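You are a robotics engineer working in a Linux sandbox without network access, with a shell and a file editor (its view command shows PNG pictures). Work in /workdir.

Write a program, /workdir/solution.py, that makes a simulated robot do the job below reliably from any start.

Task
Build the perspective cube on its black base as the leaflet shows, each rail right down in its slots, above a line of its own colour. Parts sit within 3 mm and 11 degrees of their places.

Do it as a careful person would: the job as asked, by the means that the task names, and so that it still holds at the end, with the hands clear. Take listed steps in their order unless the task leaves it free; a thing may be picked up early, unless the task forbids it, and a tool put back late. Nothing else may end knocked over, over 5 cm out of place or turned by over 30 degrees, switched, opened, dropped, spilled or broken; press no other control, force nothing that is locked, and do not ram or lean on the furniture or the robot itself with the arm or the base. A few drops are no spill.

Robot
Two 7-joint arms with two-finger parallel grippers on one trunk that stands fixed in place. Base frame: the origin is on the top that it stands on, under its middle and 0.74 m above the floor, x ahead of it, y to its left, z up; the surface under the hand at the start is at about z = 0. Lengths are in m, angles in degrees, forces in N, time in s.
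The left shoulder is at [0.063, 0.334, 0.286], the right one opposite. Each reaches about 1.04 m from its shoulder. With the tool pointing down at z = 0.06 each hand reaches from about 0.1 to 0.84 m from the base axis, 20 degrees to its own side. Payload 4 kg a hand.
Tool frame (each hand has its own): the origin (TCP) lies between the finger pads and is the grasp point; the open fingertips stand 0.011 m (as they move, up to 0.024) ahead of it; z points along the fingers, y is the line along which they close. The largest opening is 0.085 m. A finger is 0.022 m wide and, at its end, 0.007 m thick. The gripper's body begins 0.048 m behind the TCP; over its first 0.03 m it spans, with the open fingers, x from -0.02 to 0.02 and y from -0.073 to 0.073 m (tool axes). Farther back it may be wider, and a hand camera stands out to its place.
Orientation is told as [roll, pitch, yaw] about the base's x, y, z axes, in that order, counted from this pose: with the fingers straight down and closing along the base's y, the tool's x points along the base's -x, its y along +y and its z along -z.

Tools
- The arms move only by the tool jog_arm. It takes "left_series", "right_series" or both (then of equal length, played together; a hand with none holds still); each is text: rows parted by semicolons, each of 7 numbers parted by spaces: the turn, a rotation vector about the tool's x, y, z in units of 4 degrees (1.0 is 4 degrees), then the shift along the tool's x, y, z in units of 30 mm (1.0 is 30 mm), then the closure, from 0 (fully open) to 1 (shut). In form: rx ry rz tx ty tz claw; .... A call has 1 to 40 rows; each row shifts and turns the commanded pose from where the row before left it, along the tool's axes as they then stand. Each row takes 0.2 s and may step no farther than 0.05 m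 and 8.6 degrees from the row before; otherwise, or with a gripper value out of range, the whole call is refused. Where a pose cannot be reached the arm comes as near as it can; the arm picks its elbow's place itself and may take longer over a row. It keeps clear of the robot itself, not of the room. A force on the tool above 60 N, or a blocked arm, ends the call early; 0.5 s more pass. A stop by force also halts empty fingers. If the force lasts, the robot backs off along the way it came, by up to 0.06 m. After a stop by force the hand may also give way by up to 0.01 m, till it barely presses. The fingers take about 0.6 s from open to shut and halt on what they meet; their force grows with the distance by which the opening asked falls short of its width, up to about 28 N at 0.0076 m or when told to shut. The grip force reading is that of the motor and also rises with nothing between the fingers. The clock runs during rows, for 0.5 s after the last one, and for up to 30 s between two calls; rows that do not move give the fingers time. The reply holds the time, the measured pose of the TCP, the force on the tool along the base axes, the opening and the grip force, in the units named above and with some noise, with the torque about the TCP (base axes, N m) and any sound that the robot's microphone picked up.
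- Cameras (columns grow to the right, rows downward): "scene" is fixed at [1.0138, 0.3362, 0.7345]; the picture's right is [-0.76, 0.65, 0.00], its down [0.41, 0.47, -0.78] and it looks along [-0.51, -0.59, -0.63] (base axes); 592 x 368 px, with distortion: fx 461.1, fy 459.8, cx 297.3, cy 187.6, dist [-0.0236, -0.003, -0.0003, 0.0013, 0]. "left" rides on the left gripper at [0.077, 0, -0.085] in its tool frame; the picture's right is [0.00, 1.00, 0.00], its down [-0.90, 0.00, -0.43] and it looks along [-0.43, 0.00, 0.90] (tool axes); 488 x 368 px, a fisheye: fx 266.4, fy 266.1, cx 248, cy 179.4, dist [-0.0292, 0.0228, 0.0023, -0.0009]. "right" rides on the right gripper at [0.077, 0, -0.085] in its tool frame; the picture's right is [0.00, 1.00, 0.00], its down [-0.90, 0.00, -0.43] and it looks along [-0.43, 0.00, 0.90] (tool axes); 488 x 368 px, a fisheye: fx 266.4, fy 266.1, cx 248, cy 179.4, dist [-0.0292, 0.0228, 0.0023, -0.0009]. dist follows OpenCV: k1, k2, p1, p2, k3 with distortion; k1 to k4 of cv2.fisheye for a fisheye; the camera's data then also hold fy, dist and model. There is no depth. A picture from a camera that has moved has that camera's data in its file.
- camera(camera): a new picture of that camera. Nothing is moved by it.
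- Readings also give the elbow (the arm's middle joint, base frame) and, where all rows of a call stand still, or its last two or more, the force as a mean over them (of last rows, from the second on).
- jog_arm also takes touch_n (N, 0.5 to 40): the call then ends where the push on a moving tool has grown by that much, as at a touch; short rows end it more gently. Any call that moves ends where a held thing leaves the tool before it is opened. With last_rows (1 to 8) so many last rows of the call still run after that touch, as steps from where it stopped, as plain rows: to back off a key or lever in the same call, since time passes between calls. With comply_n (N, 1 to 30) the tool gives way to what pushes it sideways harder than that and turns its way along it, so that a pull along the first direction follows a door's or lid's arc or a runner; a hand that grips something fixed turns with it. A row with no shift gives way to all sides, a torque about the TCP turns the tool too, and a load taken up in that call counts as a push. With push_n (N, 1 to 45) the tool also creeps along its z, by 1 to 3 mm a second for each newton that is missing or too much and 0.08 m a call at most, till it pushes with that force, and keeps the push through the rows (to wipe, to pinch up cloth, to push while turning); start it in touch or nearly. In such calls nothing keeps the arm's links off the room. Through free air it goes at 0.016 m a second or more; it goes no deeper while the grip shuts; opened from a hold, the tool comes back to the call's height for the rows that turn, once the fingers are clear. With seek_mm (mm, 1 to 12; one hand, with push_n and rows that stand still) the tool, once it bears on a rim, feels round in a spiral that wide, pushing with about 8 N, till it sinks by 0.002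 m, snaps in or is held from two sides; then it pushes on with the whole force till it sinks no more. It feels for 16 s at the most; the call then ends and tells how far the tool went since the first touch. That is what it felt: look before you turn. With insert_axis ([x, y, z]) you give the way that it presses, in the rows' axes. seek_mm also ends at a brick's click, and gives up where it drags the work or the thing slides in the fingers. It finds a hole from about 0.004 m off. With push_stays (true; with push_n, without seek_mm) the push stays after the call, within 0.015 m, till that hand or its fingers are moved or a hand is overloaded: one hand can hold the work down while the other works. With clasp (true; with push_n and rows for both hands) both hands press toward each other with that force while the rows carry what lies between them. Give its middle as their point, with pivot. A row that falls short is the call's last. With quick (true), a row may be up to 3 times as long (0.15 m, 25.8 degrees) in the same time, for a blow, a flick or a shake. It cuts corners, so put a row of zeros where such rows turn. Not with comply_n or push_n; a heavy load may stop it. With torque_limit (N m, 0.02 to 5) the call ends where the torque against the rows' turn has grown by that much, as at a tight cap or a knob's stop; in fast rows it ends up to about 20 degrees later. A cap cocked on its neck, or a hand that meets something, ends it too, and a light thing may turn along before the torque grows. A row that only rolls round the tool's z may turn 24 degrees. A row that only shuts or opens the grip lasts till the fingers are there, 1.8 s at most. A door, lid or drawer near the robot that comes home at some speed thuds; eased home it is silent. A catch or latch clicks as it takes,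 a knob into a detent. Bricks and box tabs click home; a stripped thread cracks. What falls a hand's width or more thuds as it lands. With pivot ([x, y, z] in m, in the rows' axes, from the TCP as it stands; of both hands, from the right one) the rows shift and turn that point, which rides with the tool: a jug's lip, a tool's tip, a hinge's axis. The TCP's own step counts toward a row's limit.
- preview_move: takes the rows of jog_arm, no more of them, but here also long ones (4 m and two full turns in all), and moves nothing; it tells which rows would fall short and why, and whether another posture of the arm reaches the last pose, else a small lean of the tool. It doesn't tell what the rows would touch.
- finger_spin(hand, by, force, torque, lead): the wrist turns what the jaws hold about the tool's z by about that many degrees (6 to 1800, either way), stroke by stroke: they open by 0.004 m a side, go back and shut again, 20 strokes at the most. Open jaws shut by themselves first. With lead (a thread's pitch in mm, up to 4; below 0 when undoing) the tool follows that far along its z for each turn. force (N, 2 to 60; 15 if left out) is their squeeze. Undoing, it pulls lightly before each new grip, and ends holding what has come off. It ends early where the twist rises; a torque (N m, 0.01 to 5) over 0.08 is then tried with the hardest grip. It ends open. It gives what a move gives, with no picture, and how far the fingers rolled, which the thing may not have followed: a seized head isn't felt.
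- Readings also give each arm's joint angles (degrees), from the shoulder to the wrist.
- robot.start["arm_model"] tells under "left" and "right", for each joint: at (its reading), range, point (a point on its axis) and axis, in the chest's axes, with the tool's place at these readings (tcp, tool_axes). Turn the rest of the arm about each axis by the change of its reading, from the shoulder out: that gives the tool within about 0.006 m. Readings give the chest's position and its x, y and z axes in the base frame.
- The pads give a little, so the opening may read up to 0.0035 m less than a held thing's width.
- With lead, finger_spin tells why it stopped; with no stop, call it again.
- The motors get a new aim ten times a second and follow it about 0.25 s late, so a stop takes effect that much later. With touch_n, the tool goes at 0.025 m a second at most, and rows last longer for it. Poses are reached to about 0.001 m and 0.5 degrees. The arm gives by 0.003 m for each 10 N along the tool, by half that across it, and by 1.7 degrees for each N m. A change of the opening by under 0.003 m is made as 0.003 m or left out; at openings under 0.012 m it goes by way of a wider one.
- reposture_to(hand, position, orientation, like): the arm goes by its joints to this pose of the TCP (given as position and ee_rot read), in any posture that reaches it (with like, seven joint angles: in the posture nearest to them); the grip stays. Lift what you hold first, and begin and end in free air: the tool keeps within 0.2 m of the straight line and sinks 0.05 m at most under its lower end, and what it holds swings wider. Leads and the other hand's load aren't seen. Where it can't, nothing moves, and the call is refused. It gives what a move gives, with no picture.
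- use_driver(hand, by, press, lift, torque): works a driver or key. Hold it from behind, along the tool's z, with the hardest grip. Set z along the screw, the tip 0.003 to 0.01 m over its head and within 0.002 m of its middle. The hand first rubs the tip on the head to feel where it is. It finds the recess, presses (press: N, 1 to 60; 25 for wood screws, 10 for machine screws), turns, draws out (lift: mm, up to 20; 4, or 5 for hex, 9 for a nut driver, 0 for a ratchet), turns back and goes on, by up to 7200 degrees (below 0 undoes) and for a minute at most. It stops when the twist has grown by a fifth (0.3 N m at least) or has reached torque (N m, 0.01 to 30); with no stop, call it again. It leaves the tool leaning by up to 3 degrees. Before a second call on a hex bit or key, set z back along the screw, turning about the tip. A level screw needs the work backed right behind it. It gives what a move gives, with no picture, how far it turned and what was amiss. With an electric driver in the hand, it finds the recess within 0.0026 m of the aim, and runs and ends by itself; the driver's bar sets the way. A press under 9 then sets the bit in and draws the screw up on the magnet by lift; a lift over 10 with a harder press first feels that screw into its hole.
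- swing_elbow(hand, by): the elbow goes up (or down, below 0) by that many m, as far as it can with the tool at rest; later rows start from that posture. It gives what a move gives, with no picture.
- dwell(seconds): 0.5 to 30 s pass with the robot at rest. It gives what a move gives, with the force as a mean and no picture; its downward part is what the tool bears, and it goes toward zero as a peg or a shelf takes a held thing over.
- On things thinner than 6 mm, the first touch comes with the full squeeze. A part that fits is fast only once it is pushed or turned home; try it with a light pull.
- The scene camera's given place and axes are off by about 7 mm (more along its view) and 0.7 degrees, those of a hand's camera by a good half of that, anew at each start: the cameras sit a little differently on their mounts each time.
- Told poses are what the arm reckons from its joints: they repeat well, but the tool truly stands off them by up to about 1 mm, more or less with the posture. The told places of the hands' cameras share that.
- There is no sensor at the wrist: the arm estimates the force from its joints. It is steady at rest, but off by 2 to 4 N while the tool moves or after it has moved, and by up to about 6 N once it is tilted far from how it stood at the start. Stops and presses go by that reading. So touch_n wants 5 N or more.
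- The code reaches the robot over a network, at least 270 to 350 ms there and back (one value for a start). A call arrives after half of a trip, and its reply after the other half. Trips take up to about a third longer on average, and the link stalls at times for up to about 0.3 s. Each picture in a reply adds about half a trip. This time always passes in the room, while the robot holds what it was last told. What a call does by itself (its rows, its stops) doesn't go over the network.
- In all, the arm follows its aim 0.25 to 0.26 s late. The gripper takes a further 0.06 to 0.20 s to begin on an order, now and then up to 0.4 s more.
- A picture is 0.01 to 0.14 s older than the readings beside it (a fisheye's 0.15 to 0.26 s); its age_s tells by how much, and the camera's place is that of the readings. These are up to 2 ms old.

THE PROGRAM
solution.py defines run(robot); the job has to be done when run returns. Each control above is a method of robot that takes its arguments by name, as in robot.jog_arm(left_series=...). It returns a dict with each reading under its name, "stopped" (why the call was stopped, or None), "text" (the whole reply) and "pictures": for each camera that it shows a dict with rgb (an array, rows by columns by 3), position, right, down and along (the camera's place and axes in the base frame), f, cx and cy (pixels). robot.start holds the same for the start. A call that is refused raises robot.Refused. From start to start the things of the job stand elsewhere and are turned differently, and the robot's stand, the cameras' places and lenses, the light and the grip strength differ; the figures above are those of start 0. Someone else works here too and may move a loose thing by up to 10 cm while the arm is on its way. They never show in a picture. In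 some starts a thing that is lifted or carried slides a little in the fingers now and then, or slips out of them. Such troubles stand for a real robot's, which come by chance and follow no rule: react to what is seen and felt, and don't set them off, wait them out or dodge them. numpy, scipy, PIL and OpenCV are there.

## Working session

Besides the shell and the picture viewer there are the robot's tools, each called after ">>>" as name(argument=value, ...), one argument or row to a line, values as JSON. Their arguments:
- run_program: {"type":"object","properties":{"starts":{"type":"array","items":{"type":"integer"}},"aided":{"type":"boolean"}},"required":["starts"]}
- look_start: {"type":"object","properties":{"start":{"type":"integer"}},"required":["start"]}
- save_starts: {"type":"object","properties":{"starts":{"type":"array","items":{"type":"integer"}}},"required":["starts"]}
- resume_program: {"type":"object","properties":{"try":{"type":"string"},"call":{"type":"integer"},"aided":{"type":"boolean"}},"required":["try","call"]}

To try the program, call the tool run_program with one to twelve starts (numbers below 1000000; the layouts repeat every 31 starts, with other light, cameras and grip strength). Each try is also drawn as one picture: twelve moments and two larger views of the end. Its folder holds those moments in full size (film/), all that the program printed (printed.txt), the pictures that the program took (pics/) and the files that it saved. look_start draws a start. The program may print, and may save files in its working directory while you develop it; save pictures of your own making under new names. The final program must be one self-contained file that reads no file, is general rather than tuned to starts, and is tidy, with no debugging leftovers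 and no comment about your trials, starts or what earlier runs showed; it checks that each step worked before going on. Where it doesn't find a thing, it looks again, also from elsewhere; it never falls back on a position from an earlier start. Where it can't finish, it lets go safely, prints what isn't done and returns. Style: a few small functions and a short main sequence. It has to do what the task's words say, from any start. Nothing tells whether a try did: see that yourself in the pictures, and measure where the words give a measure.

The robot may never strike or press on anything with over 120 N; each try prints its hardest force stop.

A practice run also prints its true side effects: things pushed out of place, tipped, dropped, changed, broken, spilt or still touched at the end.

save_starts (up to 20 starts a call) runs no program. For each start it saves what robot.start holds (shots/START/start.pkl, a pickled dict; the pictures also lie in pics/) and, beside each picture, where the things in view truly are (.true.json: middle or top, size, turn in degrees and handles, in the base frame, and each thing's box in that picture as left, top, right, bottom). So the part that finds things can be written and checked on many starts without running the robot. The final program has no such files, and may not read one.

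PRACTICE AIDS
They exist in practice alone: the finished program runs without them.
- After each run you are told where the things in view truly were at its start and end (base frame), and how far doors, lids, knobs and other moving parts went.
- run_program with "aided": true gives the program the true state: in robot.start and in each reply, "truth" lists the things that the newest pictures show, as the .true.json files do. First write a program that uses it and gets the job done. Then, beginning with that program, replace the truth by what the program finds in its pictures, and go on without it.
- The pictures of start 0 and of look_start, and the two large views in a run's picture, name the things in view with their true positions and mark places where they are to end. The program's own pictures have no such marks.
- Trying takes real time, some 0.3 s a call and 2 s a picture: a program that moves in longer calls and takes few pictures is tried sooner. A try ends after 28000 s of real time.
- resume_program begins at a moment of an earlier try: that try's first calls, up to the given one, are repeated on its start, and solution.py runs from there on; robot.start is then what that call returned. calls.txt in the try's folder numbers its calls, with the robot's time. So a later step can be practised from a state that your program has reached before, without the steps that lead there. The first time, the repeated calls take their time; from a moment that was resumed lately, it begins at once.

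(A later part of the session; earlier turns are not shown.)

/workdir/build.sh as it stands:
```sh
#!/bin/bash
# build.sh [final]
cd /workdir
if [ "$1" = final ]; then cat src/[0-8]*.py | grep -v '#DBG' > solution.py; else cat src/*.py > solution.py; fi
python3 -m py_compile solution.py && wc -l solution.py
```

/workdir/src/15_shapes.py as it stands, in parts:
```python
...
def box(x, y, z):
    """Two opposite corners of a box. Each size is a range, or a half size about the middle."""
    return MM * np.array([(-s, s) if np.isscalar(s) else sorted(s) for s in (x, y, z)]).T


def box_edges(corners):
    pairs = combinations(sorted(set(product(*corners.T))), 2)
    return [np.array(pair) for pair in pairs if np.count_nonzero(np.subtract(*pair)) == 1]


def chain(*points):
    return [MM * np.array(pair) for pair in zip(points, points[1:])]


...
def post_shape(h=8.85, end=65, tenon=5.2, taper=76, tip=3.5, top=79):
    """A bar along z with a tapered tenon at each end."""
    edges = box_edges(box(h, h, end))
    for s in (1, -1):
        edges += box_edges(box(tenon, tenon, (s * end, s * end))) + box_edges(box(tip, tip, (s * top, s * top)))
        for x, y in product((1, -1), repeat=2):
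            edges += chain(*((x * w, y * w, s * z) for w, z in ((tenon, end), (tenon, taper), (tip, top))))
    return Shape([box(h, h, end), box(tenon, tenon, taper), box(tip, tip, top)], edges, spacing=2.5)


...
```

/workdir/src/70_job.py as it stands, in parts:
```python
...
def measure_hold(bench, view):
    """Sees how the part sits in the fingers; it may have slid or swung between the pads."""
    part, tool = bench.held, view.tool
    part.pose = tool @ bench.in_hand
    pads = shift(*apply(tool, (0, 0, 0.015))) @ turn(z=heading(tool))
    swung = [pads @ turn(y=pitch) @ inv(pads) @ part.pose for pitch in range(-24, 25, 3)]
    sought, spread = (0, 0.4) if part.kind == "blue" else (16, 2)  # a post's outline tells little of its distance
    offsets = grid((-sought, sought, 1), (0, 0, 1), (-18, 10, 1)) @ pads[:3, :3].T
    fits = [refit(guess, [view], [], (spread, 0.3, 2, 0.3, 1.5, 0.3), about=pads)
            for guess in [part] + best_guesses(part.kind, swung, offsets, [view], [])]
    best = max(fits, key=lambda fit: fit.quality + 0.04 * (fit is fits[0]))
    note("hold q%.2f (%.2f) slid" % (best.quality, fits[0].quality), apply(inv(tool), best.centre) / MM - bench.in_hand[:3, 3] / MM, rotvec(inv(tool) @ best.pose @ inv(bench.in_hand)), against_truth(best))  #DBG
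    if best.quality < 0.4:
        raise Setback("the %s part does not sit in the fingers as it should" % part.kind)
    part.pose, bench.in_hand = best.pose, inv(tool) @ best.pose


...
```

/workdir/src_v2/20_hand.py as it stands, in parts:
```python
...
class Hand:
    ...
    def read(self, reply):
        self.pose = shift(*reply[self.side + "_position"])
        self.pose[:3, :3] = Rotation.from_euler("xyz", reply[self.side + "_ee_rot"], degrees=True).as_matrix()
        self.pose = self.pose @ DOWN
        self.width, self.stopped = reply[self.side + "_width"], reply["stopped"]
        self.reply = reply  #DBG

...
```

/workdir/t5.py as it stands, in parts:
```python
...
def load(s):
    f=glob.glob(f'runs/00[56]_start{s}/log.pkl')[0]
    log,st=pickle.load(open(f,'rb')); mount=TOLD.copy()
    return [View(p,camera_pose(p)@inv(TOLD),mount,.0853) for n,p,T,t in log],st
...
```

View /workdir/v/a.png

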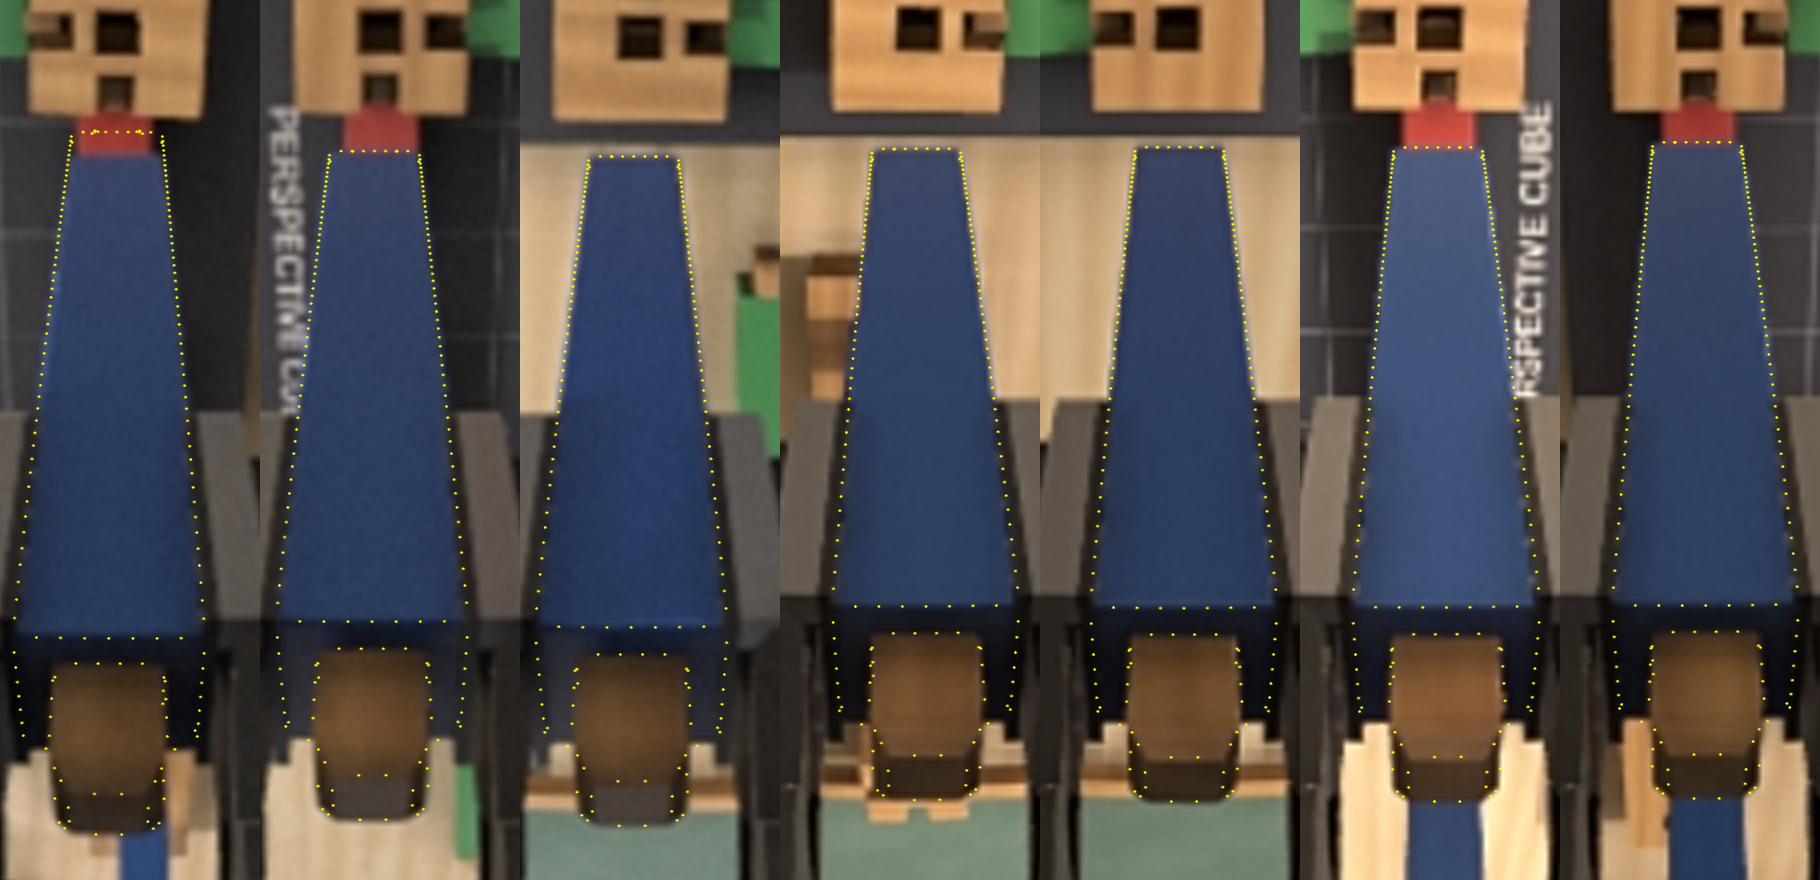

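```bash
cd /workdir && python3 - <<'EOF'
def sub(f,a,b,n=1):
    s=open(f).read(); assert s.count(a)>=1,(f,a); open(f,'w').write(s.replace(a,b))
sub('src/15_shapes.py','''    """A bar along z with a tapered tenon at each end."""''','''    """A bar along z with a tapered tenon at each end. Its short end edges count several times."""''')
sub('src/15_shapes.py','''        for x, y in product((1, -1), repeat=2):
            edges += chain(*((x''','''        edges += 4 * box_edges(box(h, h, (s * end, s * end)))
        for x, y in product((1, -1), repeat=2):
            edges += chain(*((x''')
EOF
sed -i 's/for sx,sp in .*/for sx,sp in ((2,2),(.4,1.5)):/' t26.py; OMP_NUM_THREADS=1 python3 t26.py; OMP_NUM_THREADS=1 python3 t7.py 1 3 5 7 10 12 13 15 19 26 27 29 30 2>&1 | grep -o "^[0-9]* blue[^|]*"
```

```text
2 2
      009_start3 [-0.45 -2.96  0.75 -0.45 -2.98  0.75] [0.46 0.43 0.03 0.51 0.45 0.03]
      010_start1 [-1.43  2.3   0.65 -1.68  0.99  0.68] [0.64 0.39 0.03 0.76 2.06 0.06]
      010_start7 [-1.66 -0.19  0.73 -3.19 -0.28  0.72] [3.4  2.2  0.09 2.28 2.28 0.08]
      10_start15 [ 0.19  0.57  0.64 -0.59 -0.02  0.64] [0.9  2.52 0.05 0.48 3.16 0.06]
      10_start26 [-0.24 -1.37  0.75 -1.11 -1.42  0.76] [0.49 0.2  0.03 1.42 0.2  0.04]
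0.4 1.5
      009_start3 [-0.92 -1.44  0.68 -0.92 -1.5   0.68] [0.47 0.5  0.02 0.46 0.45 0.02]
      010_start1 [-2.39 -0.93  0.63 -5.57 -2.17  0.64] [3.46 1.27 0.07 2.86 0.79 0.06]
      010_start7 [-0.49 -0.78  0.68 -1.95 -1.1   0.68] [1.4  0.23 0.06 0.76 0.26 0.07]
      10_start15 [0.31 0.08 0.6  0.2  0.45 0.59] [0.44 0.65 0.06 0.52 1.14 0.07]
      10_start26 [-0.46 -0.65  0.72 -1.29 -0.79  0.74] [0.44 0.36 0.01 1.39 0.34 0.03]
1 blue 4 2.6s z92.4 q0.68 z92.5 q0.81 z91.7 q0.76 z92.1 q0.76 
3 blue 4 3.0s z92.4 q0.63 z93.0 q0.67 z92.3 q0.65 z94.7 q0.56 
5 blue 4 2.7s z93.5 q0.71 z92.3 q0.61 z92.1 q0.71 z92.7 q0.64 
7 blue 4 2.4s z92.8 q0.67 z93.7 q0.69 z93.5 q0.60 z93.5 q0.68 
10 blue 4 2.4s z93.6 q0.70 z91.5 q0.67 z93.8 q0.66 z92.3 q0.63 
12 blue 4 2.7s z91.6 q0.66 z92.2 q0.67 z92.5 q0.71 z91.4 q0.73 
13 blue 4 2.8s z91.8 q0.74 z92.5 q0.65 z92.8 q0.77 z92.5 q0.70 
```

```bash
cd /workdir && sed -i 's/fit.quality + 0.04 \* (fit is fits\[0\])/fit.quality + 0.12 * (fit is fits[0])/' src/70_job.py t26.py && sed -i 's/for sx,sp in .*/for sx,sp in ((.4,1.5),):/' t26.py; for w in 0 2 4; do sed -i "s/edges += [0-9] \* box_edges/edges += $w * box_edges/" src/15_shapes.py; echo W $w; OMP_NUM_THREADS=1 python3 t26.py; OMP_NUM_THREADS=1 python3 t7.py 1 3 5 7 10 12 13  2>&1 | grep -o "^[0-9]* blue[^|]*" | cut -d' ' -f5- | tr '\n' ' '; echo; done
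```

```text
W 0
0.4 1.5
      009_start3 [-1.07 -1.13  0.66 -1.16 -1.19  0.66] [0.43 0.58 0.02 0.41 0.58 0.02]
      010_start1 [-0.73 -0.54  0.63 -1.99 -0.85  0.62] [0.54 0.24 0.06 0.87 0.34 0.06]
      010_start7 [-0.8   0.07  0.62 -3.69 -0.59  0.57] [1.75 0.59 0.11 1.69 0.92 0.11]
      10_start15 [ 0.1   0.38  0.59 -2.3  -0.14  0.58] [0.5  0.69 0.09 1.93 0.46 0.05]
      10_start26 [-0.71 -0.27  0.68 -1.54 -0.54  0.69] [0.44 0.44 0.03 1.25 0.4  0.04]
z92.5 q0.69 z92.5 q0.82 z91.9 q0.81 z92.0 q0.82  z92.6 q0.63 z92.6 q0.68 z92.7 q0.71 z92.0 q0.67  z92.5 q0.74 z92.3 q0.67 z92.1 q0.72 z92.4 q0.70  z92.1 q0.68 z92.9 q0.77 z93.1 q0.67 z92.9 q0.69  z93.1 q0.72 z93.5 q0.72 z92.1 q0.69 z92.4 q0.70  z91.5 q0.71 z92.2 q0.71 z92.2 q0.75 z91.5 q0.76  z91.9 q0.74 z92.3 q0.71 z92.9 q0.80 z92.7 q0.76  
W 2
0.4 1.5
      009_start3 [-0.99 -1.27  0.66 -0.98 -1.3   0.66] [0.44 0.51 0.02 0.48 0.53 0.02]
      010_start1 [-0.65 -0.66  0.63 -1.84 -1.04  0.62] [0.52 0.36 0.07 0.96 0.37 0.06]
      010_start7 [-0.78 -0.14  0.64 -3.68 -0.78  0.6 ] [1.72 0.57 0.1  1.75 0.86 0.11]
      10_start15 [ 0.25  0.23  0.59 -2.16 -0.28  0.56] [0.45 0.69 0.07 1.93 0.46 0.07]
      10_start26 [-0.54 -0.46  0.7  -1.35 -0.67  0.72] [0.44 0.4  0.01 1.36 0.38 0.04]
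z92.4 q0.68 z92.6 q0.82 z91.8 q0.78 z92.1 q0.78  z92.9 q0.60 z92.5 q0.64 z92.8 q0.68 z92.0 q0.65  z92.9 q0.72 z92.1 q0.64 z92.0 q0.71 z92.6 q0.66  z92.4 q0.67 z93.1 q0.72 z93.4 q0.62 z93.2 q0.68  z93.5 q0.70 z91.6 q0.69 z93.1 q0.66 z92.2 q0.66  z91.5 q0.68 z92.2 q0.68 z92.5 q0.72 z91.5 q0.74  z91.8 q0.74 z92.4 q0.68 z92.9 q0.78 z92.5 q0.72  
W 4
0.4 1.5
      009_start3 [-0.92 -1.44  0.68 -0.92 -1.5   0.68] [0.47 0.5  0.02 0.46 0.45 0.02]
      010_start1 [-0.68 -0.38  0.62 -1.92 -0.73  0.61] [0.54 0.62 0.08 0.87 0.73 0.07]
      010_start7 [-0.72 -0.33  0.65 -3.67 -0.87  0.63] [1.74 0.61 0.08 1.78 0.91 0.11]
      10_start15 [ 0.31  0.08  0.6  -2.11 -0.36  0.55] [0.44 0.65 0.06 1.93 0.49 0.08]
      10_start26 [-0.46 -0.65  0.72 -1.29 -0.79  0.74] [0.44 0.36 0.01 1.39 0.34 0.03]
z92.4 q0.68 z92.5 q0.81 z91.7 q0.76 z92.1 q0.76  z92.4 q0.63 z93.0 q0.67 z92.3 q0.65 z94.7 q0.56  z93.5 q0.71 z92.3 q0.61 z92.1 q0.71 z92.7 q0.64  z92.8 q0.67 z93.7 q0.69 z93.5 q0.60 z93.5 q0.68  z93.6 q0.70 z91.5 q0.67 z93.8 q0.66 z92.3 q0.63  z91.6 q0.66 z92.2 q0.67 z92.5 q0.71 z91.4 q0.73  z91.8 q0.74 z92.5 q0.65 z92.8 q0.77 z92.5 q0.70  
```

```bash
cd /workdir && sed -i '/edges += [0-9] \* box_edges/d; s/ Its short end edges count several times.//' src/15_shapes.py && ./build.sh
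```

```text
1024 solution.py
```

>>> run_program(
  starts=[7,15,41,58,2,4],
  aided=true,
)

```text
start 7: the program ran to its end; ended at 767 s after 368 calls; force stops 0; side effects: none; picture: runs/011_start7/film.png
truly, at the start (base frame, m): corner block middle [0.468, -0.699, 0.029], turned 92.0 degrees; corner block middle [0.407, -0.66, 0.029], turned 2.0 degrees; corner block middle [0.275, -0.682, 0.029], turned 93.0 degrees; corner block middle [0.201, -0.697, 0.029], turned 146.0 degrees; corner block middle [0.435, 0.048, 0.029], turned -2.0 degrees; corner block middle [0.34, 0.063, 0.029], turned -107.0 degrees; corner block middle [0.275, 0.048, 0.029], turned -175.0 degrees; corner block middle [0.175, 0.06, 0.029], turned 134.0 degrees; red rail middle [0.445, -0.552, 0.018], turned -89.0 degrees; red rail middle [0.39, -0.552, 0.018], turned -92.0 degrees; red rail middle [0.335, -0.552, 0.018], turned -88.0 degrees; red rail middle [0.242, -0.547, 0.018], turned 96.0 degrees; green rail middle [0.445, -0.082, 0.018], turned -89.0 degrees; green rail middle [0.39, -0.082, 0.018], turned -92.0 degrees; green rail middle [0.335, -0.082, 0.018], turned -88.0 degrees; green rail middle [0.28, -0.082, 0.018], turned -91.0 degrees
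truly, at the end (base frame, m): corner block middle [0.378, -0.4, 0.217], turned 90.0 degrees; corner block middle [0.407, -0.66, 0.029], turned 2.0 degrees; corner block middle [0.377, -0.401, 0.047], turned 90.0 degrees; corner block middle [0.207, -0.401, 0.217], turned 0.0 degrees; corner block middle [0.376, -0.231, 0.047], turned -180.0 degrees; corner block middle [0.207, -0.231, 0.047], turned -90.0 degrees; corner block middle [0.275, 0.048, 0.029], turned -175.0 degrees; corner block middle [0.207, -0.401, 0.047], turned 1.0 degrees; red rail middle [0.377, -0.316, 0.047], turned -90.0 degrees; red rail middle [0.39, -0.552, 0.018], turned -92.0 degrees; red rail middle [0.207, -0.315, 0.047], turned 90.0 degrees; red rail middle [0.242, -0.547, 0.018], turned 96.0 degrees; green rail middle [0.292, -0.231, 0.047], turned 0.0 degrees; green rail middle [0.293, -0.401, 0.047], turned 0.0 degrees; green rail middle [0.335, -0.082, 0.018], turned -88.0 degrees; green rail middle [0.28, -0.082, 0.018], turned -91.0 degrees
Setback: the arm did not get there (None)
Setback: the arm did not get there (None)
Setback: the arm did not get there (None)
Setback: the arm did not get there (None)
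Setback: the arm did not get there (None)
Setback: the arm did not get there (None)
Setback: the arm did not get there (None)
Setback: the arm did not get there (None)
Setback: the arm did not get there (None)
Setback: the arm did not get there (None)
Not done: top block 3, top block 4, top green rail 1, top green rail 2, top red rail 1, top red rail 2

start 15: the program ran to its end; ended at 992 s after 478 calls; force stops 0; side effects: none; picture: runs/011_start15/film.png
truly, at the start (base frame, m): corner block middle [0.421, -0.66, 0.029], turned 96.0 degrees; corner block middle [0.355, -0.682, 0.029], turned 5.0 degrees; corner block middle [0.291, -0.699, 0.029], turned -92.0 degrees; corner block middle [0.215, -0.694, 0.029], turned 16.0 degrees; corner block middle [0.435, 0.048, 0.029], turned -2.0 degrees; corner block middle [0.354, 0.067, 0.029], turned -66.0 degrees; corner block middle [0.275, 0.048, 0.029], turned -175.0 degrees; corner block middle [0.277, 0.189, 0.02], turned -155.0 degrees; red rail middle [0.445, -0.552, 0.018], turned -89.0 degrees; red rail middle [0.39, -0.552, 0.018], turned -92.0 degrees; red rail middle [0.335, -0.552, 0.018], turned -88.0 degrees; red rail middle [0.28, -0.552, 0.018], turned -91.0 degrees; green rail middle [0.445, -0.082, 0.018], turned -89.0 degrees; green rail middle [0.39, -0.082, 0.018], turned -92.0 degrees; green rail middle [0.335, -0.082, 0.018], turned -88.0 degrees; green rail middle [0.28, -0.082, 0.018], turned -91.0 degrees
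truly, at the end (base frame, m): corner block middle [0.376, -0.401, 0.047], turned 90.0 degrees; corner block middle [0.206, -0.401, 0.047], turned 0.0 degrees; corner block middle [0.206, -0.4, 0.217], turned 0.0 degrees; corner block middle [0.376, -0.401, 0.217], turned 90.0 degrees; corner block middle [0.376, -0.231, 0.047], turned -180.0 degrees; corner block middle [0.206, -0.231, 0.047], turned -90.0 degrees; corner block middle [0.377, -0.23, 0.217], turned 180.0 degrees; corner block middle [0.207, -0.23, 0.217], turned -90.0 degrees; red rail middle [0.376, -0.317, 0.047], turned -90.0 degrees; red rail middle [0.206, -0.315, 0.047], turned 90.0 degrees; red rail middle [0.335, -0.552, 0.018], turned -88.0 degrees; red rail middle [0.28, -0.552, 0.018], turned -91.0 degrees; green rail middle [0.292, -0.231, 0.047], turned 0.0 degrees; green rail middle [0.291, -0.401, 0.047], turned 0.0 degrees; green rail middle [0.308, -0.083, 0.018], turned -87.0 degrees; green rail middle [0.28, -0.082, 0.018], turned -91.0 degrees
Setback: the block part is no longer there
Setback: the arm did not get there (stopped in row 4 (right hand): the held thing left the tool; the commanded pose is now the measured one)
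Setback: no green part lies so that it can be put in
Setback: no green part lies so that it can be put in
Setback: no green part lies so that it can be put in
Setback: no green part lies so that it can be put in
Setback: no green part lies so that it can be put in
Setback: no green part lies so that it can be put in
Setback: no green part lies so that it can be put in
Setback: no green part lies so that it can be put in
Not done: top green rail 1, top green rail 2, top red rail 1, top red rail 2

start 41: the program ran to its end; ended at 869 s after 377 calls; force stops 0; side effects: none; picture: runs/011_start41/film.png
truly, at the start (base frame, m): corner block middle [0.435, -0.682, 0.029], turned -90.0 degrees; corner block middle [0.37, -0.678, 0.029], turned -154.0 degrees; corner block middle [0.281, -0.709, 0.029], turned 91.0 degrees; corner block middle [0.195, -0.682, 0.029], turned 174.0 degrees; corner block middle [0.435, 0.048, 0.029], turned -2.0 degrees; corner block middle [0.355, 0.048, 0.029], turned -86.0 degrees; corner block middle [0.279, 0.072, 0.029], turned 131.0 degrees; corner block middle [0.132, -0.084, 0.028], turned -138.0 degrees; red rail middle [0.445, -0.552, 0.018], turned -89.0 degrees; red rail middle [0.39, -0.552, 0.018], turned -92.0 degrees; red rail middle [0.335, -0.552, 0.018], turned -88.0 degrees; red rail middle [0.28, -0.552, 0.018], turned -91.0 degrees; green rail middle [0.445, -0.082, 0.018], turned -89.0 degrees; green rail middle [0.39, -0.082, 0.018], turned -92.0 degrees; green rail middle [0.335, -0.082, 0.018], turned -88.0 degrees; green rail middle [0.28, -0.082, 0.018], turned -91.0 degrees
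truly, at the end (base frame, m): corner block middle [0.375, -0.402, 0.047], turned 90.0 degrees; corner block middle [0.206, -0.402, 0.047], turned 0.0 degrees; corner block middle [0.376, -0.402, 0.217], turned 90.0 degrees; corner block middle [0.206, -0.403, 0.217], turned 0.0 degrees; corner block middle [0.206, -0.232, 0.047], turned -90.0 degrees; corner block middle [0.376, -0.232, 0.047], turned 180.0 degrees; corner block middle [0.376, -0.231, 0.217], turned 180.0 degrees; corner block middle [0.205, -0.231, 0.217], turned -90.0 degrees; red rail middle [0.375, -0.318, 0.047], turned -90.0 degrees; red rail middle [0.205, -0.317, 0.047], turned 90.0 degrees; red rail middle [0.376, -0.317, 0.217], turned 90.0 degrees; red rail middle [0.206, -0.316, 0.217], turned 90.0 degrees; green rail middle [0.29, -0.232, 0.047], turned 0.0 degrees; green rail middle [0.291, -0.403, 0.047], turned 0.0 degrees; green rail middle [0.291, -0.402, 0.217], turned 0.0 degrees; green rail middle [0.291, -0.231, 0.217], turned 0.0 degrees
Not done: nothing

start 58: the program ran to its end; ended at 835 s after 366 calls; force stops 0; side effects: none; picture: runs/011_start58/film.png
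truly, at the start (base frame, m): corner block middle [0.467, -0.677, 0.029], turned 7.0 degrees; corner block middle [0.34, -0.666, 0.029], turned 82.0 degrees; corner block middle [0.275, -0.682, 0.029], turned 93.0 degrees; corner block middle [0.117, -0.69, 0.025], turned 44.0 degrees; corner block middle [0.409, 0.065, 0.029], turned -119.0 degrees; corner block middle [0.341, 0.052, 0.029], turned -174.0 degrees; corner block middle [0.264, 0.073, 0.029], turned -29.0 degrees; corner block middle [0.142, -0.058, 0.029], turned 163.0 degrees; red rail middle [0.445, -0.552, 0.018], turned -89.0 degrees; red rail middle [0.39, -0.552, 0.018], turned -92.0 degrees; red rail middle [0.335, -0.552, 0.018], turned -88.0 degrees; red rail middle [0.28, -0.552, 0.018], turned -91.0 degrees; green rail middle [0.445, -0.082, 0.018], turned -89.0 degrees; green rail middle [0.39, -0.082, 0.018], turned -92.0 degrees; green rail middle [0.335, -0.082, 0.018], turned -88.0 degrees; green rail middle [0.28, -0.082, 0.018], turned -91.0 degrees
truly, at the end (base frame, m): corner block middle [0.205, -0.402, 0.047], turned 0.0 degrees; corner block middle [0.206, -0.403, 0.217], turned -1.0 degrees; corner block middle [0.376, -0.402, 0.047], turned 90.0 degrees; corner block middle [0.375, -0.231, 0.217], turned -180.0 degrees; corner block middle [0.375, -0.403, 0.217], turned 90.0 degrees; corner block middle [0.375, -0.232, 0.047], turned -180.0 degrees; corner block middle [0.206, -0.232, 0.047], turned -90.0 degrees; corner block middle [0.207, -0.231, 0.217], turned -90.0 degrees; red rail middle [0.206, -0.316, 0.047], turned 90.0 degrees; red rail middle [0.375, -0.317, 0.047], turned 90.0 degrees; red rail middle [0.376, -0.318, 0.217], turned 90.0 degrees; red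 rail middle [0.207, -0.318, 0.217], turned 90.0 degrees; green rail middle [0.291, -0.402, 0.047], turned 0.0 degrees; green rail middle [0.291, -0.231, 0.047], turned 0.0 degrees; green rail middle [0.291, -0.403, 0.217], turned 0.0 degrees; green rail middle [0.291, -0.231, 0.217], turned 0.0 degrees
Not done: nothing

start 2: the program ran to its end; ended at 852 s after 370 calls; force stops 0; side effects: none; picture: runs/011_start2/film.png
truly, at the start (base frame, m): corner block middle [0.535, -0.682, 0.029], turned -90.0 degrees; corner block middle [0.455, -0.682, 0.029], turned 5.0 degrees; corner block middle [0.386, -0.689, 0.029], turned 108.0 degrees; corner block middle [0.295, -0.682, 0.029], turned 174.0 degrees; corner block middle [0.535, 0.048, 0.029], turned -2.0 degrees; corner block middle [0.455, 0.048, 0.029], turned -86.0 degrees; corner block middle [0.375, 0.048, 0.029], turned -175.0 degrees; corner block middle [0.261, 0.057, 0.029], turned 17.0 degrees; red rail middle [0.545, -0.552, 0.018], turned -89.0 degrees; red rail middle [0.49, -0.552, 0.018], turned -92.0 degrees; red rail middle [0.435, -0.552, 0.018], turned -88.0 degrees; red rail middle [0.38, -0.552, 0.018], turned -91.0 degrees; green rail middle [0.545, -0.082, 0.018], turned -89.0 degrees; green rail middle [0.49, -0.082, 0.018], turned -92.0 degrees; green rail middle [0.435, -0.082, 0.018], turned -88.0 degrees; green rail middle [0.38, -0.082, 0.018], turned -91.0 degrees
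truly, at the end (base frame, m): corner block middle [0.476, -0.402, 0.217], turned 90.0 degrees; corner block middle [0.476, -0.402, 0.047], turned 90.0 degrees; corner block middle [0.306, -0.402, 0.217], turned 0.0 degrees; corner block middle [0.305, -0.402, 0.047], turned 0.0 degrees; corner block middle [0.477, -0.232, 0.217], turned -180.0 degrees; corner block middle [0.476, -0.232, 0.047], turned 180.0 degrees; corner block middle [0.305, -0.232, 0.047], turned -90.0 degrees; corner block middle [0.306, -0.231, 0.217], turned -90.0 degrees; red rail middle [0.477, -0.316, 0.217], turned 90.0 degrees; red rail middle [0.305, -0.316, 0.047], turned 90.0 degrees; red rail middle [0.476, -0.317, 0.047], turned -90.0 degrees; red rail middle [0.306, -0.317, 0.217], turned 90.0 degrees; green rail middle [0.39, -0.402, 0.047], turned -180.0 degrees; green rail middle [0.392, -0.231, 0.217], turned 180.0 degrees; green rail middle [0.391, -0.232, 0.047], turned 0.0 degrees; green rail middle [0.392, -0.402, 0.217], turned 0.0 degrees
Not done: nothing

start 4: the program ran to its end; ended at 4 s after 1 calls; force stops 0; side effects: none; picture: runs/011_start4/film.png
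truly, at the start (base frame, m): corner block middle [0.485, -0.682, 0.029], turned -90.0 degrees; corner block middle [0.405, -0.682, 0.029], turned 5.0 degrees; corner block middle [0.325, -0.682, 0.029], turned 93.0 degrees; corner block middle [0.229, -0.682, 0.029], turned 69.0 degrees; corner block middle [0.525, 0.067, 0.029], turned -44.0 degrees; corner block middle [0.405, 0.048, 0.029], turned -86.0 degrees; corner block middle [0.304, 0.04, 0.029], turned -8.0 degrees; corner block middle [0.231, 0.008, 0.029], turned 112.0 degrees; red rail middle [0.495, -0.552, 0.018], turned -89.0 degrees; red rail middle [0.44, -0.552, 0.018], turned -92.0 degrees; red rail middle [0.385, -0.552, 0.018], turned -88.0 degrees; red rail middle [0.33, -0.552, 0.018], turned -91.0 degrees; green rail middle [0.495, -0.082, 0.018], turned -89.0 degrees; green rail middle [0.44, -0.082, 0.018], turned -92.0 degrees; green rail middle [0.385, -0.082, 0.018], turned -88.0 degrees; green rail middle [0.33, -0.082, 0.018], turned -91.0 degrees
truly, at the end (base frame, m): corner block middle [0.485, -0.682, 0.029], turned -90.0 degrees; corner block middle [0.405, -0.682, 0.029], turned 5.0 degrees; corner block middle [0.325, -0.682, 0.029], turned 93.0 degrees; corner block middle [0.229, -0.682, 0.029], turned 69.0 degrees; corner block middle [0.525, 0.067, 0.029], turned -44.0 degrees; corner block middle [0.405, 0.048, 0.029], turned -86.0 degrees; corner block middle [0.304, 0.04, 0.029], turned -8.0 degrees; corner block middle [0.231, 0.008, 0.029], turned 112.0 degrees; red rail middle [0.495, -0.552, 0.018], turned -89.0 degrees; red rail middle [0.44, -0.552, 0.018], turned -92.0 degrees; red rail middle [0.385, -0.552, 0.018], turned -88.0 degrees; red rail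 middle [0.33, -0.552, 0.018], turned -91.0 degrees; green rail middle [0.495, -0.082, 0.018], turned -89.0 degrees; green rail middle [0.44, -0.082, 0.018], turned -92.0 degrees; green rail middle [0.385, -0.082, 0.018], turned -88.0 degrees; green rail middle [0.33, -0.082, 0.018], turned -91.0 degrees
Setback: there is no clear way
Setback: there is no clear way
Setback: there is no clear way
Setback: there is no clear way
Setback: there is no clear way
Setback: there is no clear way
Setback: there is no clear way
Setback: there is no clear way
Setback: there is no clear way
Setback: there is no clear way
Not done: bottom block 1, bottom block 2, bottom block 3, bottom block 4, bottom green rail 1, bottom green rail 2, bottom red rail 1, bottom red rail 2, post 1, post 2, post 3, post 4, top block 1, top block 2, top block 3, top block 4, top green rail 1, top green rail 2, top red rail 1, top red rail 2
```

```bash
cd /workdir && for r in 7 15 41 58 2; do echo "#### $r: shorts"; grep "^short" runs/011_start$r/notes.txt | cut -d' ' -f2 | tr '\n' ' '; echo; done; echo; grep -n -B6 -m2 SETBACK runs/011_start7/notes.txt | cut -c1-220; echo ...; grep -B7 -A3 "left the tool; the commanded pose is now the measured one)" runs/011_start15/notes.txt | cut -c1-250; grep "^found green" runs/011_start15/notes.txt | tail -3; cat runs/011_start4/notes.txt | head -3; python3 -c "
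import pickle
for s in range(31):
    st=pickle.load(open(f'shots/{s}/start.pkl','rb')); print(s,st['right_position'],st['right_ee_rot'],[round(a) for a in st['right_joint angles']],st['left_position'])"
```

```text
#### 7: shorts
0.1 0.2 0.3 0.2 -0.4 -1.6 -0.6 -0.2 -0.6 0.2 -0.4 0.3 -1.0 -0.4 
#### 15: shorts
0.7 0.0 -0.3 0.0 -0.6 -0.3 -0.7 -0.1 -0.7 -0.5 -0.7 -0.1 -0.3 -0.5 -0.4 -0.2 
#### 41: shorts
-0.7 0.4 -0.1 -0.4 -0.6 -0.7 -1.2 -1.1 -0.7 0.3 -0.7 -0.6 -0.0 -0.2 -0.1 -0.1 0.0 13.0 -1.8 -2.2 -1.0 
#### 58: shorts
-0.3 -0.6 -0.6 -0.8 -1.9 -2.2 -0.9 -0.8 -0.6 -0.1 -0.5 -1.2 -1.0 -0.9 -0.6 -0.6 -2.2 -1.6 -2.0 -2.5 
#### 2: shorts
-0.5 -0.1 -0.6 -0.4 -0.8 -0.7 -1.3 -1.5 -0.3 0.1 -0.7 -0.1 0.0 -0.4 -0.4 -0.3 -0.8 -1.0 -1.8 -1.0 

366-look 56
367-placed block [ 377.4 -399.8  217. ] yaw 89.7 tilt 0.7 q0.71 moved [-1.37  0.17  0.32] TRUTH err [-0.6  0.2  0. ] yaw -0.3 tilt 0
368-===== top block 3
369-chose block [275.3  48.6  28.1] yaw -175.0 tilt 0.0 q0.69 cost 1.1 pitch -0 yaw -180 tips [ 0. -0. -1.]
370-jog 23 {} off [  60.59   79.69 -187.25] [-0.1  -0.2   0.95] w 49.9 F [1.7, -0.9, 0.7] J [176 -36  96  91  36  86 -78] None
371-jog 9 {} off [  60.19   78.55 -184.65] [ 0.3  -0.1   1.25] w 49.9 F [1.2, -0.8, 0.4] J [175 -36  96  92  36  85 -78] None
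372:SETBACK the arm did not get there (None)
--
380-jog 8 {} off [-0.84 -0.2   0.  ] [-0.1 -0.1  0.1] w 84.9 F [2.2, -1.0, 0.6] J [147 -35  76  97  34  93 -40] None
381-look 60
382-jog 8 {} off [-0.62  0.27 -0.1 ] [ 0.  -0.2  0.1] w 84.9 F [1.3, -0.9, -0.4] J [175 -26  84  97  26  87 -30] None
383-look 61
384-jog 8 {} off [-151.61  -45.92  -22.72] [ 0.7  -7.2  -7.78] w 84.9 F [1.6, -0.8, 0.4] J [175 -24  88  96  24  84 -26] None
385-jog 8 {} off [-144.66  -44.29  -22.65] [ 0.92 -6.21 -7.26] w 84.9 F [0.5, -1.0, 0.4] J [175 -22  90  96  23  83 -24] None
386:SETBACK the arm did not get there (None)
...
pick green [334.7 -81.1  16.3] yaw 92.1 tilt 0.1 q0.68 was green [334.6 -81.8  16.5] yaw 92.0 tilt 0.0 q0.77 TRUTH err [-0.3  0.9 -1.7] yaw 0.1 tilt 0
jog 4 {} off [-0.01  0.62 -0.72] [-0.22 -0.26  0.11] w 28.1 F [1.7, -1.4, 0.4] J [  27   29  -20  118   15   36 -145] None
jog 18 {'touch_n': 8} off [-0.06  0.63  0.58] [-0.12  0.34 -0.19] w 28.1 F [1.0, 0.3, 0.4] J [  31   36  -15  120   21   26 -150] None
jog 3 {} off [ 0.  -0.1 -0.2] [0. 0. 0.] w 18.1 F [0.8, 0.4, 0.7] J [  31   36  -15  120   21   26 -150] None
jog 6 {} off [-0.01  0.2  -0.2 ] [0. 0. 0.] w 18.1 F [0.7, -0.1, -0.8] J [  29   32  -18  119   18   32 -148] None
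HEARD stopped in row 4 (right hand): the held thing left the tool; the commanded pose is now the measured one
jog 23 {} off [  51.68 -318.67   90.28] [-0.08  0.08 87.41] w 0.0 F [0.9, -1.3, 1.3] J [  24   18  -23  109    8   55 -138] stopped in row 4 (right hand): the held thing left the tool; the commanded pose is now the measured one
SETBACK the arm did not get there (stopped in row 4 (right hand): the held thing left the tool; the commanded pose is now the measured one)
jog 3 {} off [-0.29 -0.21  0.3 ] [-0.1  0.   0. ] w 30.0 F [1.2, -0.7, 0.6] J [  24   18  -23  109    8   55 -138] None
jog 26 {} off [-0.16  1.51  0.2 ] [0.1 0.1 0.3] w 30.0 F [1.5, 0.1, 0.8] J [-46   5  21  92  -2  83   3] None
jog 3 {} off [ 0.   -0.19  0.2 ] [ 0.1  0.1 -0.1] w 85.1 F [2.2, 0.9, 1.0] J [-46   5  21  92  -2  83   4] None
found green [307.1 -82.9  16.7] yaw 93.5 tilt 90.0 q0.69 TRUTH err [-0.9  0.1 -1.3] yaw 0.5 tilt 90
found green [280.5 -82.   17.7] yaw 89.0 tilt 0.0 q0.70 TRUTH err [ 0.5 -0.  -0.3] yaw 0.0 tilt 0
found green [306.8 -82.7  16.9] yaw 93.5 tilt 90.0 q0.70 TRUTH err [-1.2  0.3 -1.1] yaw 0.5 tilt 90
jog 16 {} off [ 0.16  0.3  -0.1 ] [-0.2  0.  -0.2] w 85.1 F [-2.7, -1.6, 0.3] J [  4   7  24  83  -3  91 124] None
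SETBACK there is no clear way
SETBACK there is no clear way
0 [0.427, -0.5645, 0.3164] [0.0, 0.0, 0.0] [-12, 18, 29, 84, -9, 80, -138] [0.4593, -0.0188, 0.363]
1 [0.4249, -0.5092, 0.3074] [0.0, 0.0, 0.0] [0, 15, 35, 91, -9, 76, -144] [0.4593, -0.0135, 0.3625]
2 [0.4232, -0.562, 0.2913] [0.0, 0.0, 0.0] [-12, 19, 29, 89, -9, 75, -138] [0.3698, -0.0709, 0.3493]
3 [0.4695, -0.5885, 0.2923] [0.0, 0.0, 0.0] [-13, 26, 31, 78, -13, 79, -136] [0.3722, -0.0557, 0.2584]
4 [0.4191, -0.4571, 0.2595] [0.0, 0.0, 0.1] [8, 14, 35, 102, -9, 67, -150] [0.4594, -0.0033, 0.3637]
5 [0.4876, -0.5785, 0.2792] [0.0, 0.0, 0.0] [-10, 29, 34, 78, -16, 78, -136] [0.4567, -0.0509, 0.3627]
6 [0.4296, -0.4565, 0.2595] [0.1, 0.0, 0.0] [23, 19, 57, 101, -17, 69, -142] [0.4567, -0.0549, 0.3631]
7 [0.3791, -0.4995, 0.3303] [0.0, 0.0, 0.0] [0, 7, 33, 95, -4, 78, -147] [0.4597, -0.0149, 0.3633]
8 [0.4416, -0.4647, 0.339] [0.0, -0.1, -0.1] [26, 19, 64, 87, -17, 84, -142] [0.4601, -0.009, 0.3629]
9 [0.404, -0.4835, 0.3426] [0.0, 0.0, 0.0] [16, 11, 49, 91, -8, 82, -146] [0.5418, -0.0395, 0.291]
10 [0.4209, -0.5229, 0.2679] [0.0, -0.2, -0.1] [-1, 17, 36, 96, -11, 70, -140] [0.4518, -0.0884, 0.2988]
11 [0.3931, -0.541, 0.3616] [0.0, 0.0, 0.0] [-8, 12, 31, 85, -6, 85, -141] [0.4581, -0.0353, 0.363]
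12 [0.4966, -0.5656, 0.2569] [-0.1, 0.0, 0.0] [-9, 29, 32, 80, -15, 75, -138] [0.4549, -0.0673, 0.3631]
13 [0.434, -0.5519, 0.254] [0.0, 0.1, 0.0] [-9, 21, 30, 93, -11, 69, -138] [0.4595, -0.0194, 0.3628]
14 [0.4171, -0.4683, 0.2944] [0.1, 0.0, 0.0] [24, 16, 59, 98, -14, 75, -142] [0.4519, -0.0854, 0.2556]
15 [0.208, -0.7814, 0.2651] [0.0, -0.1, -0.1] [-56, 25, 25, 84, -11, 74, -98] [0.5376, -0.0764, 0.3094]
16 [0.3903, -0.6033, 0.3605] [0.0, 0.0, 0.0] [-21, 16, 26, 79, -7, 87, -133] [0.4524, -0.0848, 0.2768]
17 [0.4614, -0.5953, 0.2548] [-0.2, 0.0, 0.0] [-19, 26, 23, 84, -10, 72, -137] [0.4538, -0.0734, 0.3631]
18 [0.4331, -0.504, 0.3305] [0.0, 0.0, -0.1] [1, 15, 35, 87, -9, 81, -146] [0.5386, -0.0726, 0.3075]
19 [0.3771, -0.5012, 0.3229] [0.0, -0.1, 0.0] [0, 8, 32, 96, -4, 77, -146] [0.4517, -0.0862, 0.2929]
20 [0.4092, -0.4754, 0.3562] [0.0, 0.0, 0.0] [18, 11, 51, 89, -9, 84, -147] [0.4568, -0.0538, 0.3635]
21 [0.3733, -0.5035, 0.3339] [0.0, 0.0, 0.1] [-1, 7, 32, 95, -4, 79, -146] [0.5419, -0.0439, 0.2929]
22 [0.421, -0.5374, 0.3357] [0.0, 0.1, -0.1] [-1, 16, 39, 85, -10, 82, -139] [0.4566, -0.0532, 0.3625]
23 [0.3895, -0.5038, 0.3157] [0.0, 0.0, 0.0] [-2, 10, 32, 96, -5, 76, -146] [0.4536, -0.0761, 0.3538]
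24 [0.4243, -0.6217, 0.2543] [-0.1, 0.0, 0.0] [-30, 24, 14, 86, -6, 70, -136] [0.5434, -0.02, 0.2795]
25 [0.4509, -0.6025, 0.3] [0.0, 0.0, 0.0] [-16, 25, 30, 79, -12, 80, -134] [0.4592, -0.019, 0.3631]
26 [0.4442, -0.5386, 0.3285] [-0.1, 0.1, 0.0] [-2, 19, 39, 82, -12, 82, -140] [0.542, -0.0404, 0.2842]
27 [0.4144, -0.4704, 0.2881] [0.1, 0.0, 0.0] [23, 16, 58, 99, -14, 73, -142] [0.4547, -0.0725, 0.3633]
28 [0.4054, -0.4783, 0.278] [0.1, 0.0, -0.1] [15, 14, 48, 101, -11, 70, -144] [0.4548, -0.0665, 0.3633]
29 [0.3831, -0.5337, 0.3598] [0.0, 0.0, 0.0] [-4, 10, 34, 87, -6, 84, -141] [0.4599, -0.0092, 0.3631]
30 [0.4003, -0.5169, 0.2896] [0.0, 0.0, 0.0] [-1, 13, 35, 97, -8, 72, -142] [0.4581, -0.0438, 0.3632]
```

```bash
cd /workdir && grep "^jog\|=====" runs/011_start7/notes.txt | sed -e 's/off.* J/J/' | cut -c1-70 | awk '/post 3/{p=1} p' | head -64 | paste - - | column -t -s$'\t' | cut -c1-170; python3 - <<'EOF'
import pickle
st=pickle.load(open('/workdir/shots/4/start.pkl','rb'))
m=st['arm_model']['right']
for k,v in m.items(): print(k,v)
print(st['arm_model']['left']['range'])
EOF
```

```text
at [8.45, 13.89, 35.2, 101.97, -8.64, 66.82, -150.53]
range [[-175.0, 175.0], [-126.0, 126.0], [-175.0, 175.0], [2.0, 145.0], [-175.0, 175.0], [-117.0, 117.0], [-175.0, 175.0]]
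point [[0.06, -0.33, -0.1283], [0.0608, -0.3353, 0.0], [0.1117, -0.3342, 0.2043], [0.1644, -0.3211, 0.4076], [0.3341, -0.4095, 0.3248], [0.4191, -0.4571, 0.2831], [0.4192, -0.457, 0.1156]]
axis [[0.0, 0.0, 1.0], [-0.1469, 0.9892, 0.0], [-0.2374, -0.0353, -0.9708], [0.4335, 0.8905, -0.1384], [-0.8011, 0.4511, 0.3933], [0.4906, 0.8714, -0.0002], [-0.0002, 0.0004, 1.0]]
slides [False, False, False, False, False, False, False]
tcp [0.4192, -0.4571, -0.0264]
tool_axes [[-1.0, -0.0017, -0.0002], [-0.0017, 1.0, -0.0004], [0.0002, -0.0004, -1.0]]
[[-175.0, 175.0], [-126.0, 126.0], [-175.0, 175.0], [2.0, 145.0], [-175.0, 175.0], [-117.0, 117.0], [-175.0, 175.0]]bash: column: command not found
```

```bash
cd /workdir && grep "^jog\|=====" runs/011_start7/notes.txt | sed -e 's/off.* J/J/' -e "s/{[^}]*}//" | cut -c1-48 | awk '/post 3/{p=1} p' | head -60 | paste - - - ; for r in 011_start15 011_start41 011_start58 011_start2 010_start1; do grep -o "J \[[^]]*\]" runs/$r/notes.txt | tr -d 'J[]' | python3 -c "
import sys,numpy as np
a=np.loadtxt(sys.stdin)[1:]; print(a.min(0),a.max(0))"; done
```

```text
===== post 3	jog 20  J [111  10  54 119 -10  55  38] None	jog 3  J [111  10  54 119 -10  56  37] None
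jog 4  J [109  11  53 120 -11  54  40] None	jog 18  J [103  19  49 126 -21  44  50] None	jog 3  J [104  18  49 126 -21  43  49] None
jog 6  J [107  14  52 122 -14  50  43] None	jog 19  J [ 85  14  81 119 -16  60   4] None	jog 6  J [ 74  21  74 117 -23  59  11] None
jog 5  J [ 72  22  72 118 -25  58  13] None	jog 6  J [ 71  23  71 119 -26  56  14] stopped i	jog 3  J [ 71  23  71 119 -26  56  14] None
jog 6  J [ 81  16  79 112 -17  66   5] None	===== post 4	jog 21  J [ 61  12 129 132 -11  56 -22] None
jog 4  J [ 61  10 126 133 -10  54 -22] None	jog 18  J [ 64  -7 116 140  11  38 -49] None	jog 3  J [ 64  -7 116 140  11  38 -49] None
jog 6  J [ 57   6 118 136  -7  47 -26] None	jog 25  J [126  41 141 137 -25  79  28] None	jog 6  J [120  38 132 138 -29  72  28] None
jog 5  J [119  37 129 140 -30  69  29] None	jog 6  J [118  37 128 141 -31  68  29] stopped i	jog 3  J [118  37 128 141 -31  68  29] None
jog 6  J [123  38 139 131 -25  81  26] None	===== top block 1	jog 26  J [-23  45  73 114 -50  62  -4] None
jog 4  J [-24  46  72 115 -51  61  -4] None	jog 18  J [-27  51  66 118 -60  54   2] None	jog 3  J [-27  51  65 118 -60  54   2] None
jog 6  J [-25  47  69 116 -54  58  -2] None	jog 38  J [ 51 -36  44 127  24  82  73] None	jog 6  J [ 51 -34  41 131  22  77  69] None
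jog 5  J [ 52 -33  43 133  23  74  70] None	jog 6  J [ 52 -33  45 134  23  72  70] stopped i	jog 3  J [ 52 -33  45 134  23  72  70] None
jog 6  J [ 50 -34  37 124  20  85  70] None	===== top block 2	jog 22  J [111 -50 134  81  38  64  18] None
jog 3  J [112 -50 135  81  37  64  19] None	jog 4  J [112 -50 135  82  38  62  18] None	jog 18  J [113 -55 137  85  42  56  15] None
jog 3  J [113 -55 137  85  42  56  15] None	jog 6  J [112 -52 136  83  39  60  17] None	jog 19  J [ 99   0 116 113  -1  67  18] None
jog 6  J [106 -10 114 112  10  65   3] None	jog 5  J [108 -12 114 113  12  63   1] None	jog 6  J [110 -13 116 114  13  61   0] stopped i
jog 3  J [110 -12 116 114  13  61   0] None	jog 6  J [101  -6 111 105   6  73   8] None	===== top block 3
jog 23  J [176 -36  96  91  36  86 -78] None	jog 9  J [175 -36  96  92  36  85 -78] None	jog 26  J [ 59 -47  68  96  44 102 -53] None
jog 3  J [ 59 -47  68  95  44 102 -53] None	jog 8  J [ 88 -43  70  96  41  99 -48] None	jog 8  J [118 -39  74  96  38  96 -44] None
jog 8  J [147 -35  76  97  34  93 -40] None	jog 8  J [175 -26  84  97  26  87 -30] None	jog 8  J [175 -24  88  96  24  84 -26] None
[ -95.  -22.  -79.   63.  -33.   17. -150.] [ 61.  56.  38. 144.  44.  87. 123.]
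[ -51.  -74.  -48.   56.  -56.   16. -125.] [124.  58. 153. 144.  80.  86. 141.]
[-101.  -32.  -78.   59.  -54.   19. -145.] [ 83.  63.  62. 144.  58.  85. 154.]
[ -44.  -13.  -37.   66.  -51.   17. -124.] [106.  58. 125. 142.  31.  89. 149.]
[ -86.  -26.  -85.   50.  -28.   19. -143.] [ 66.  66.  32. 142.  67.  95. 111.]
```

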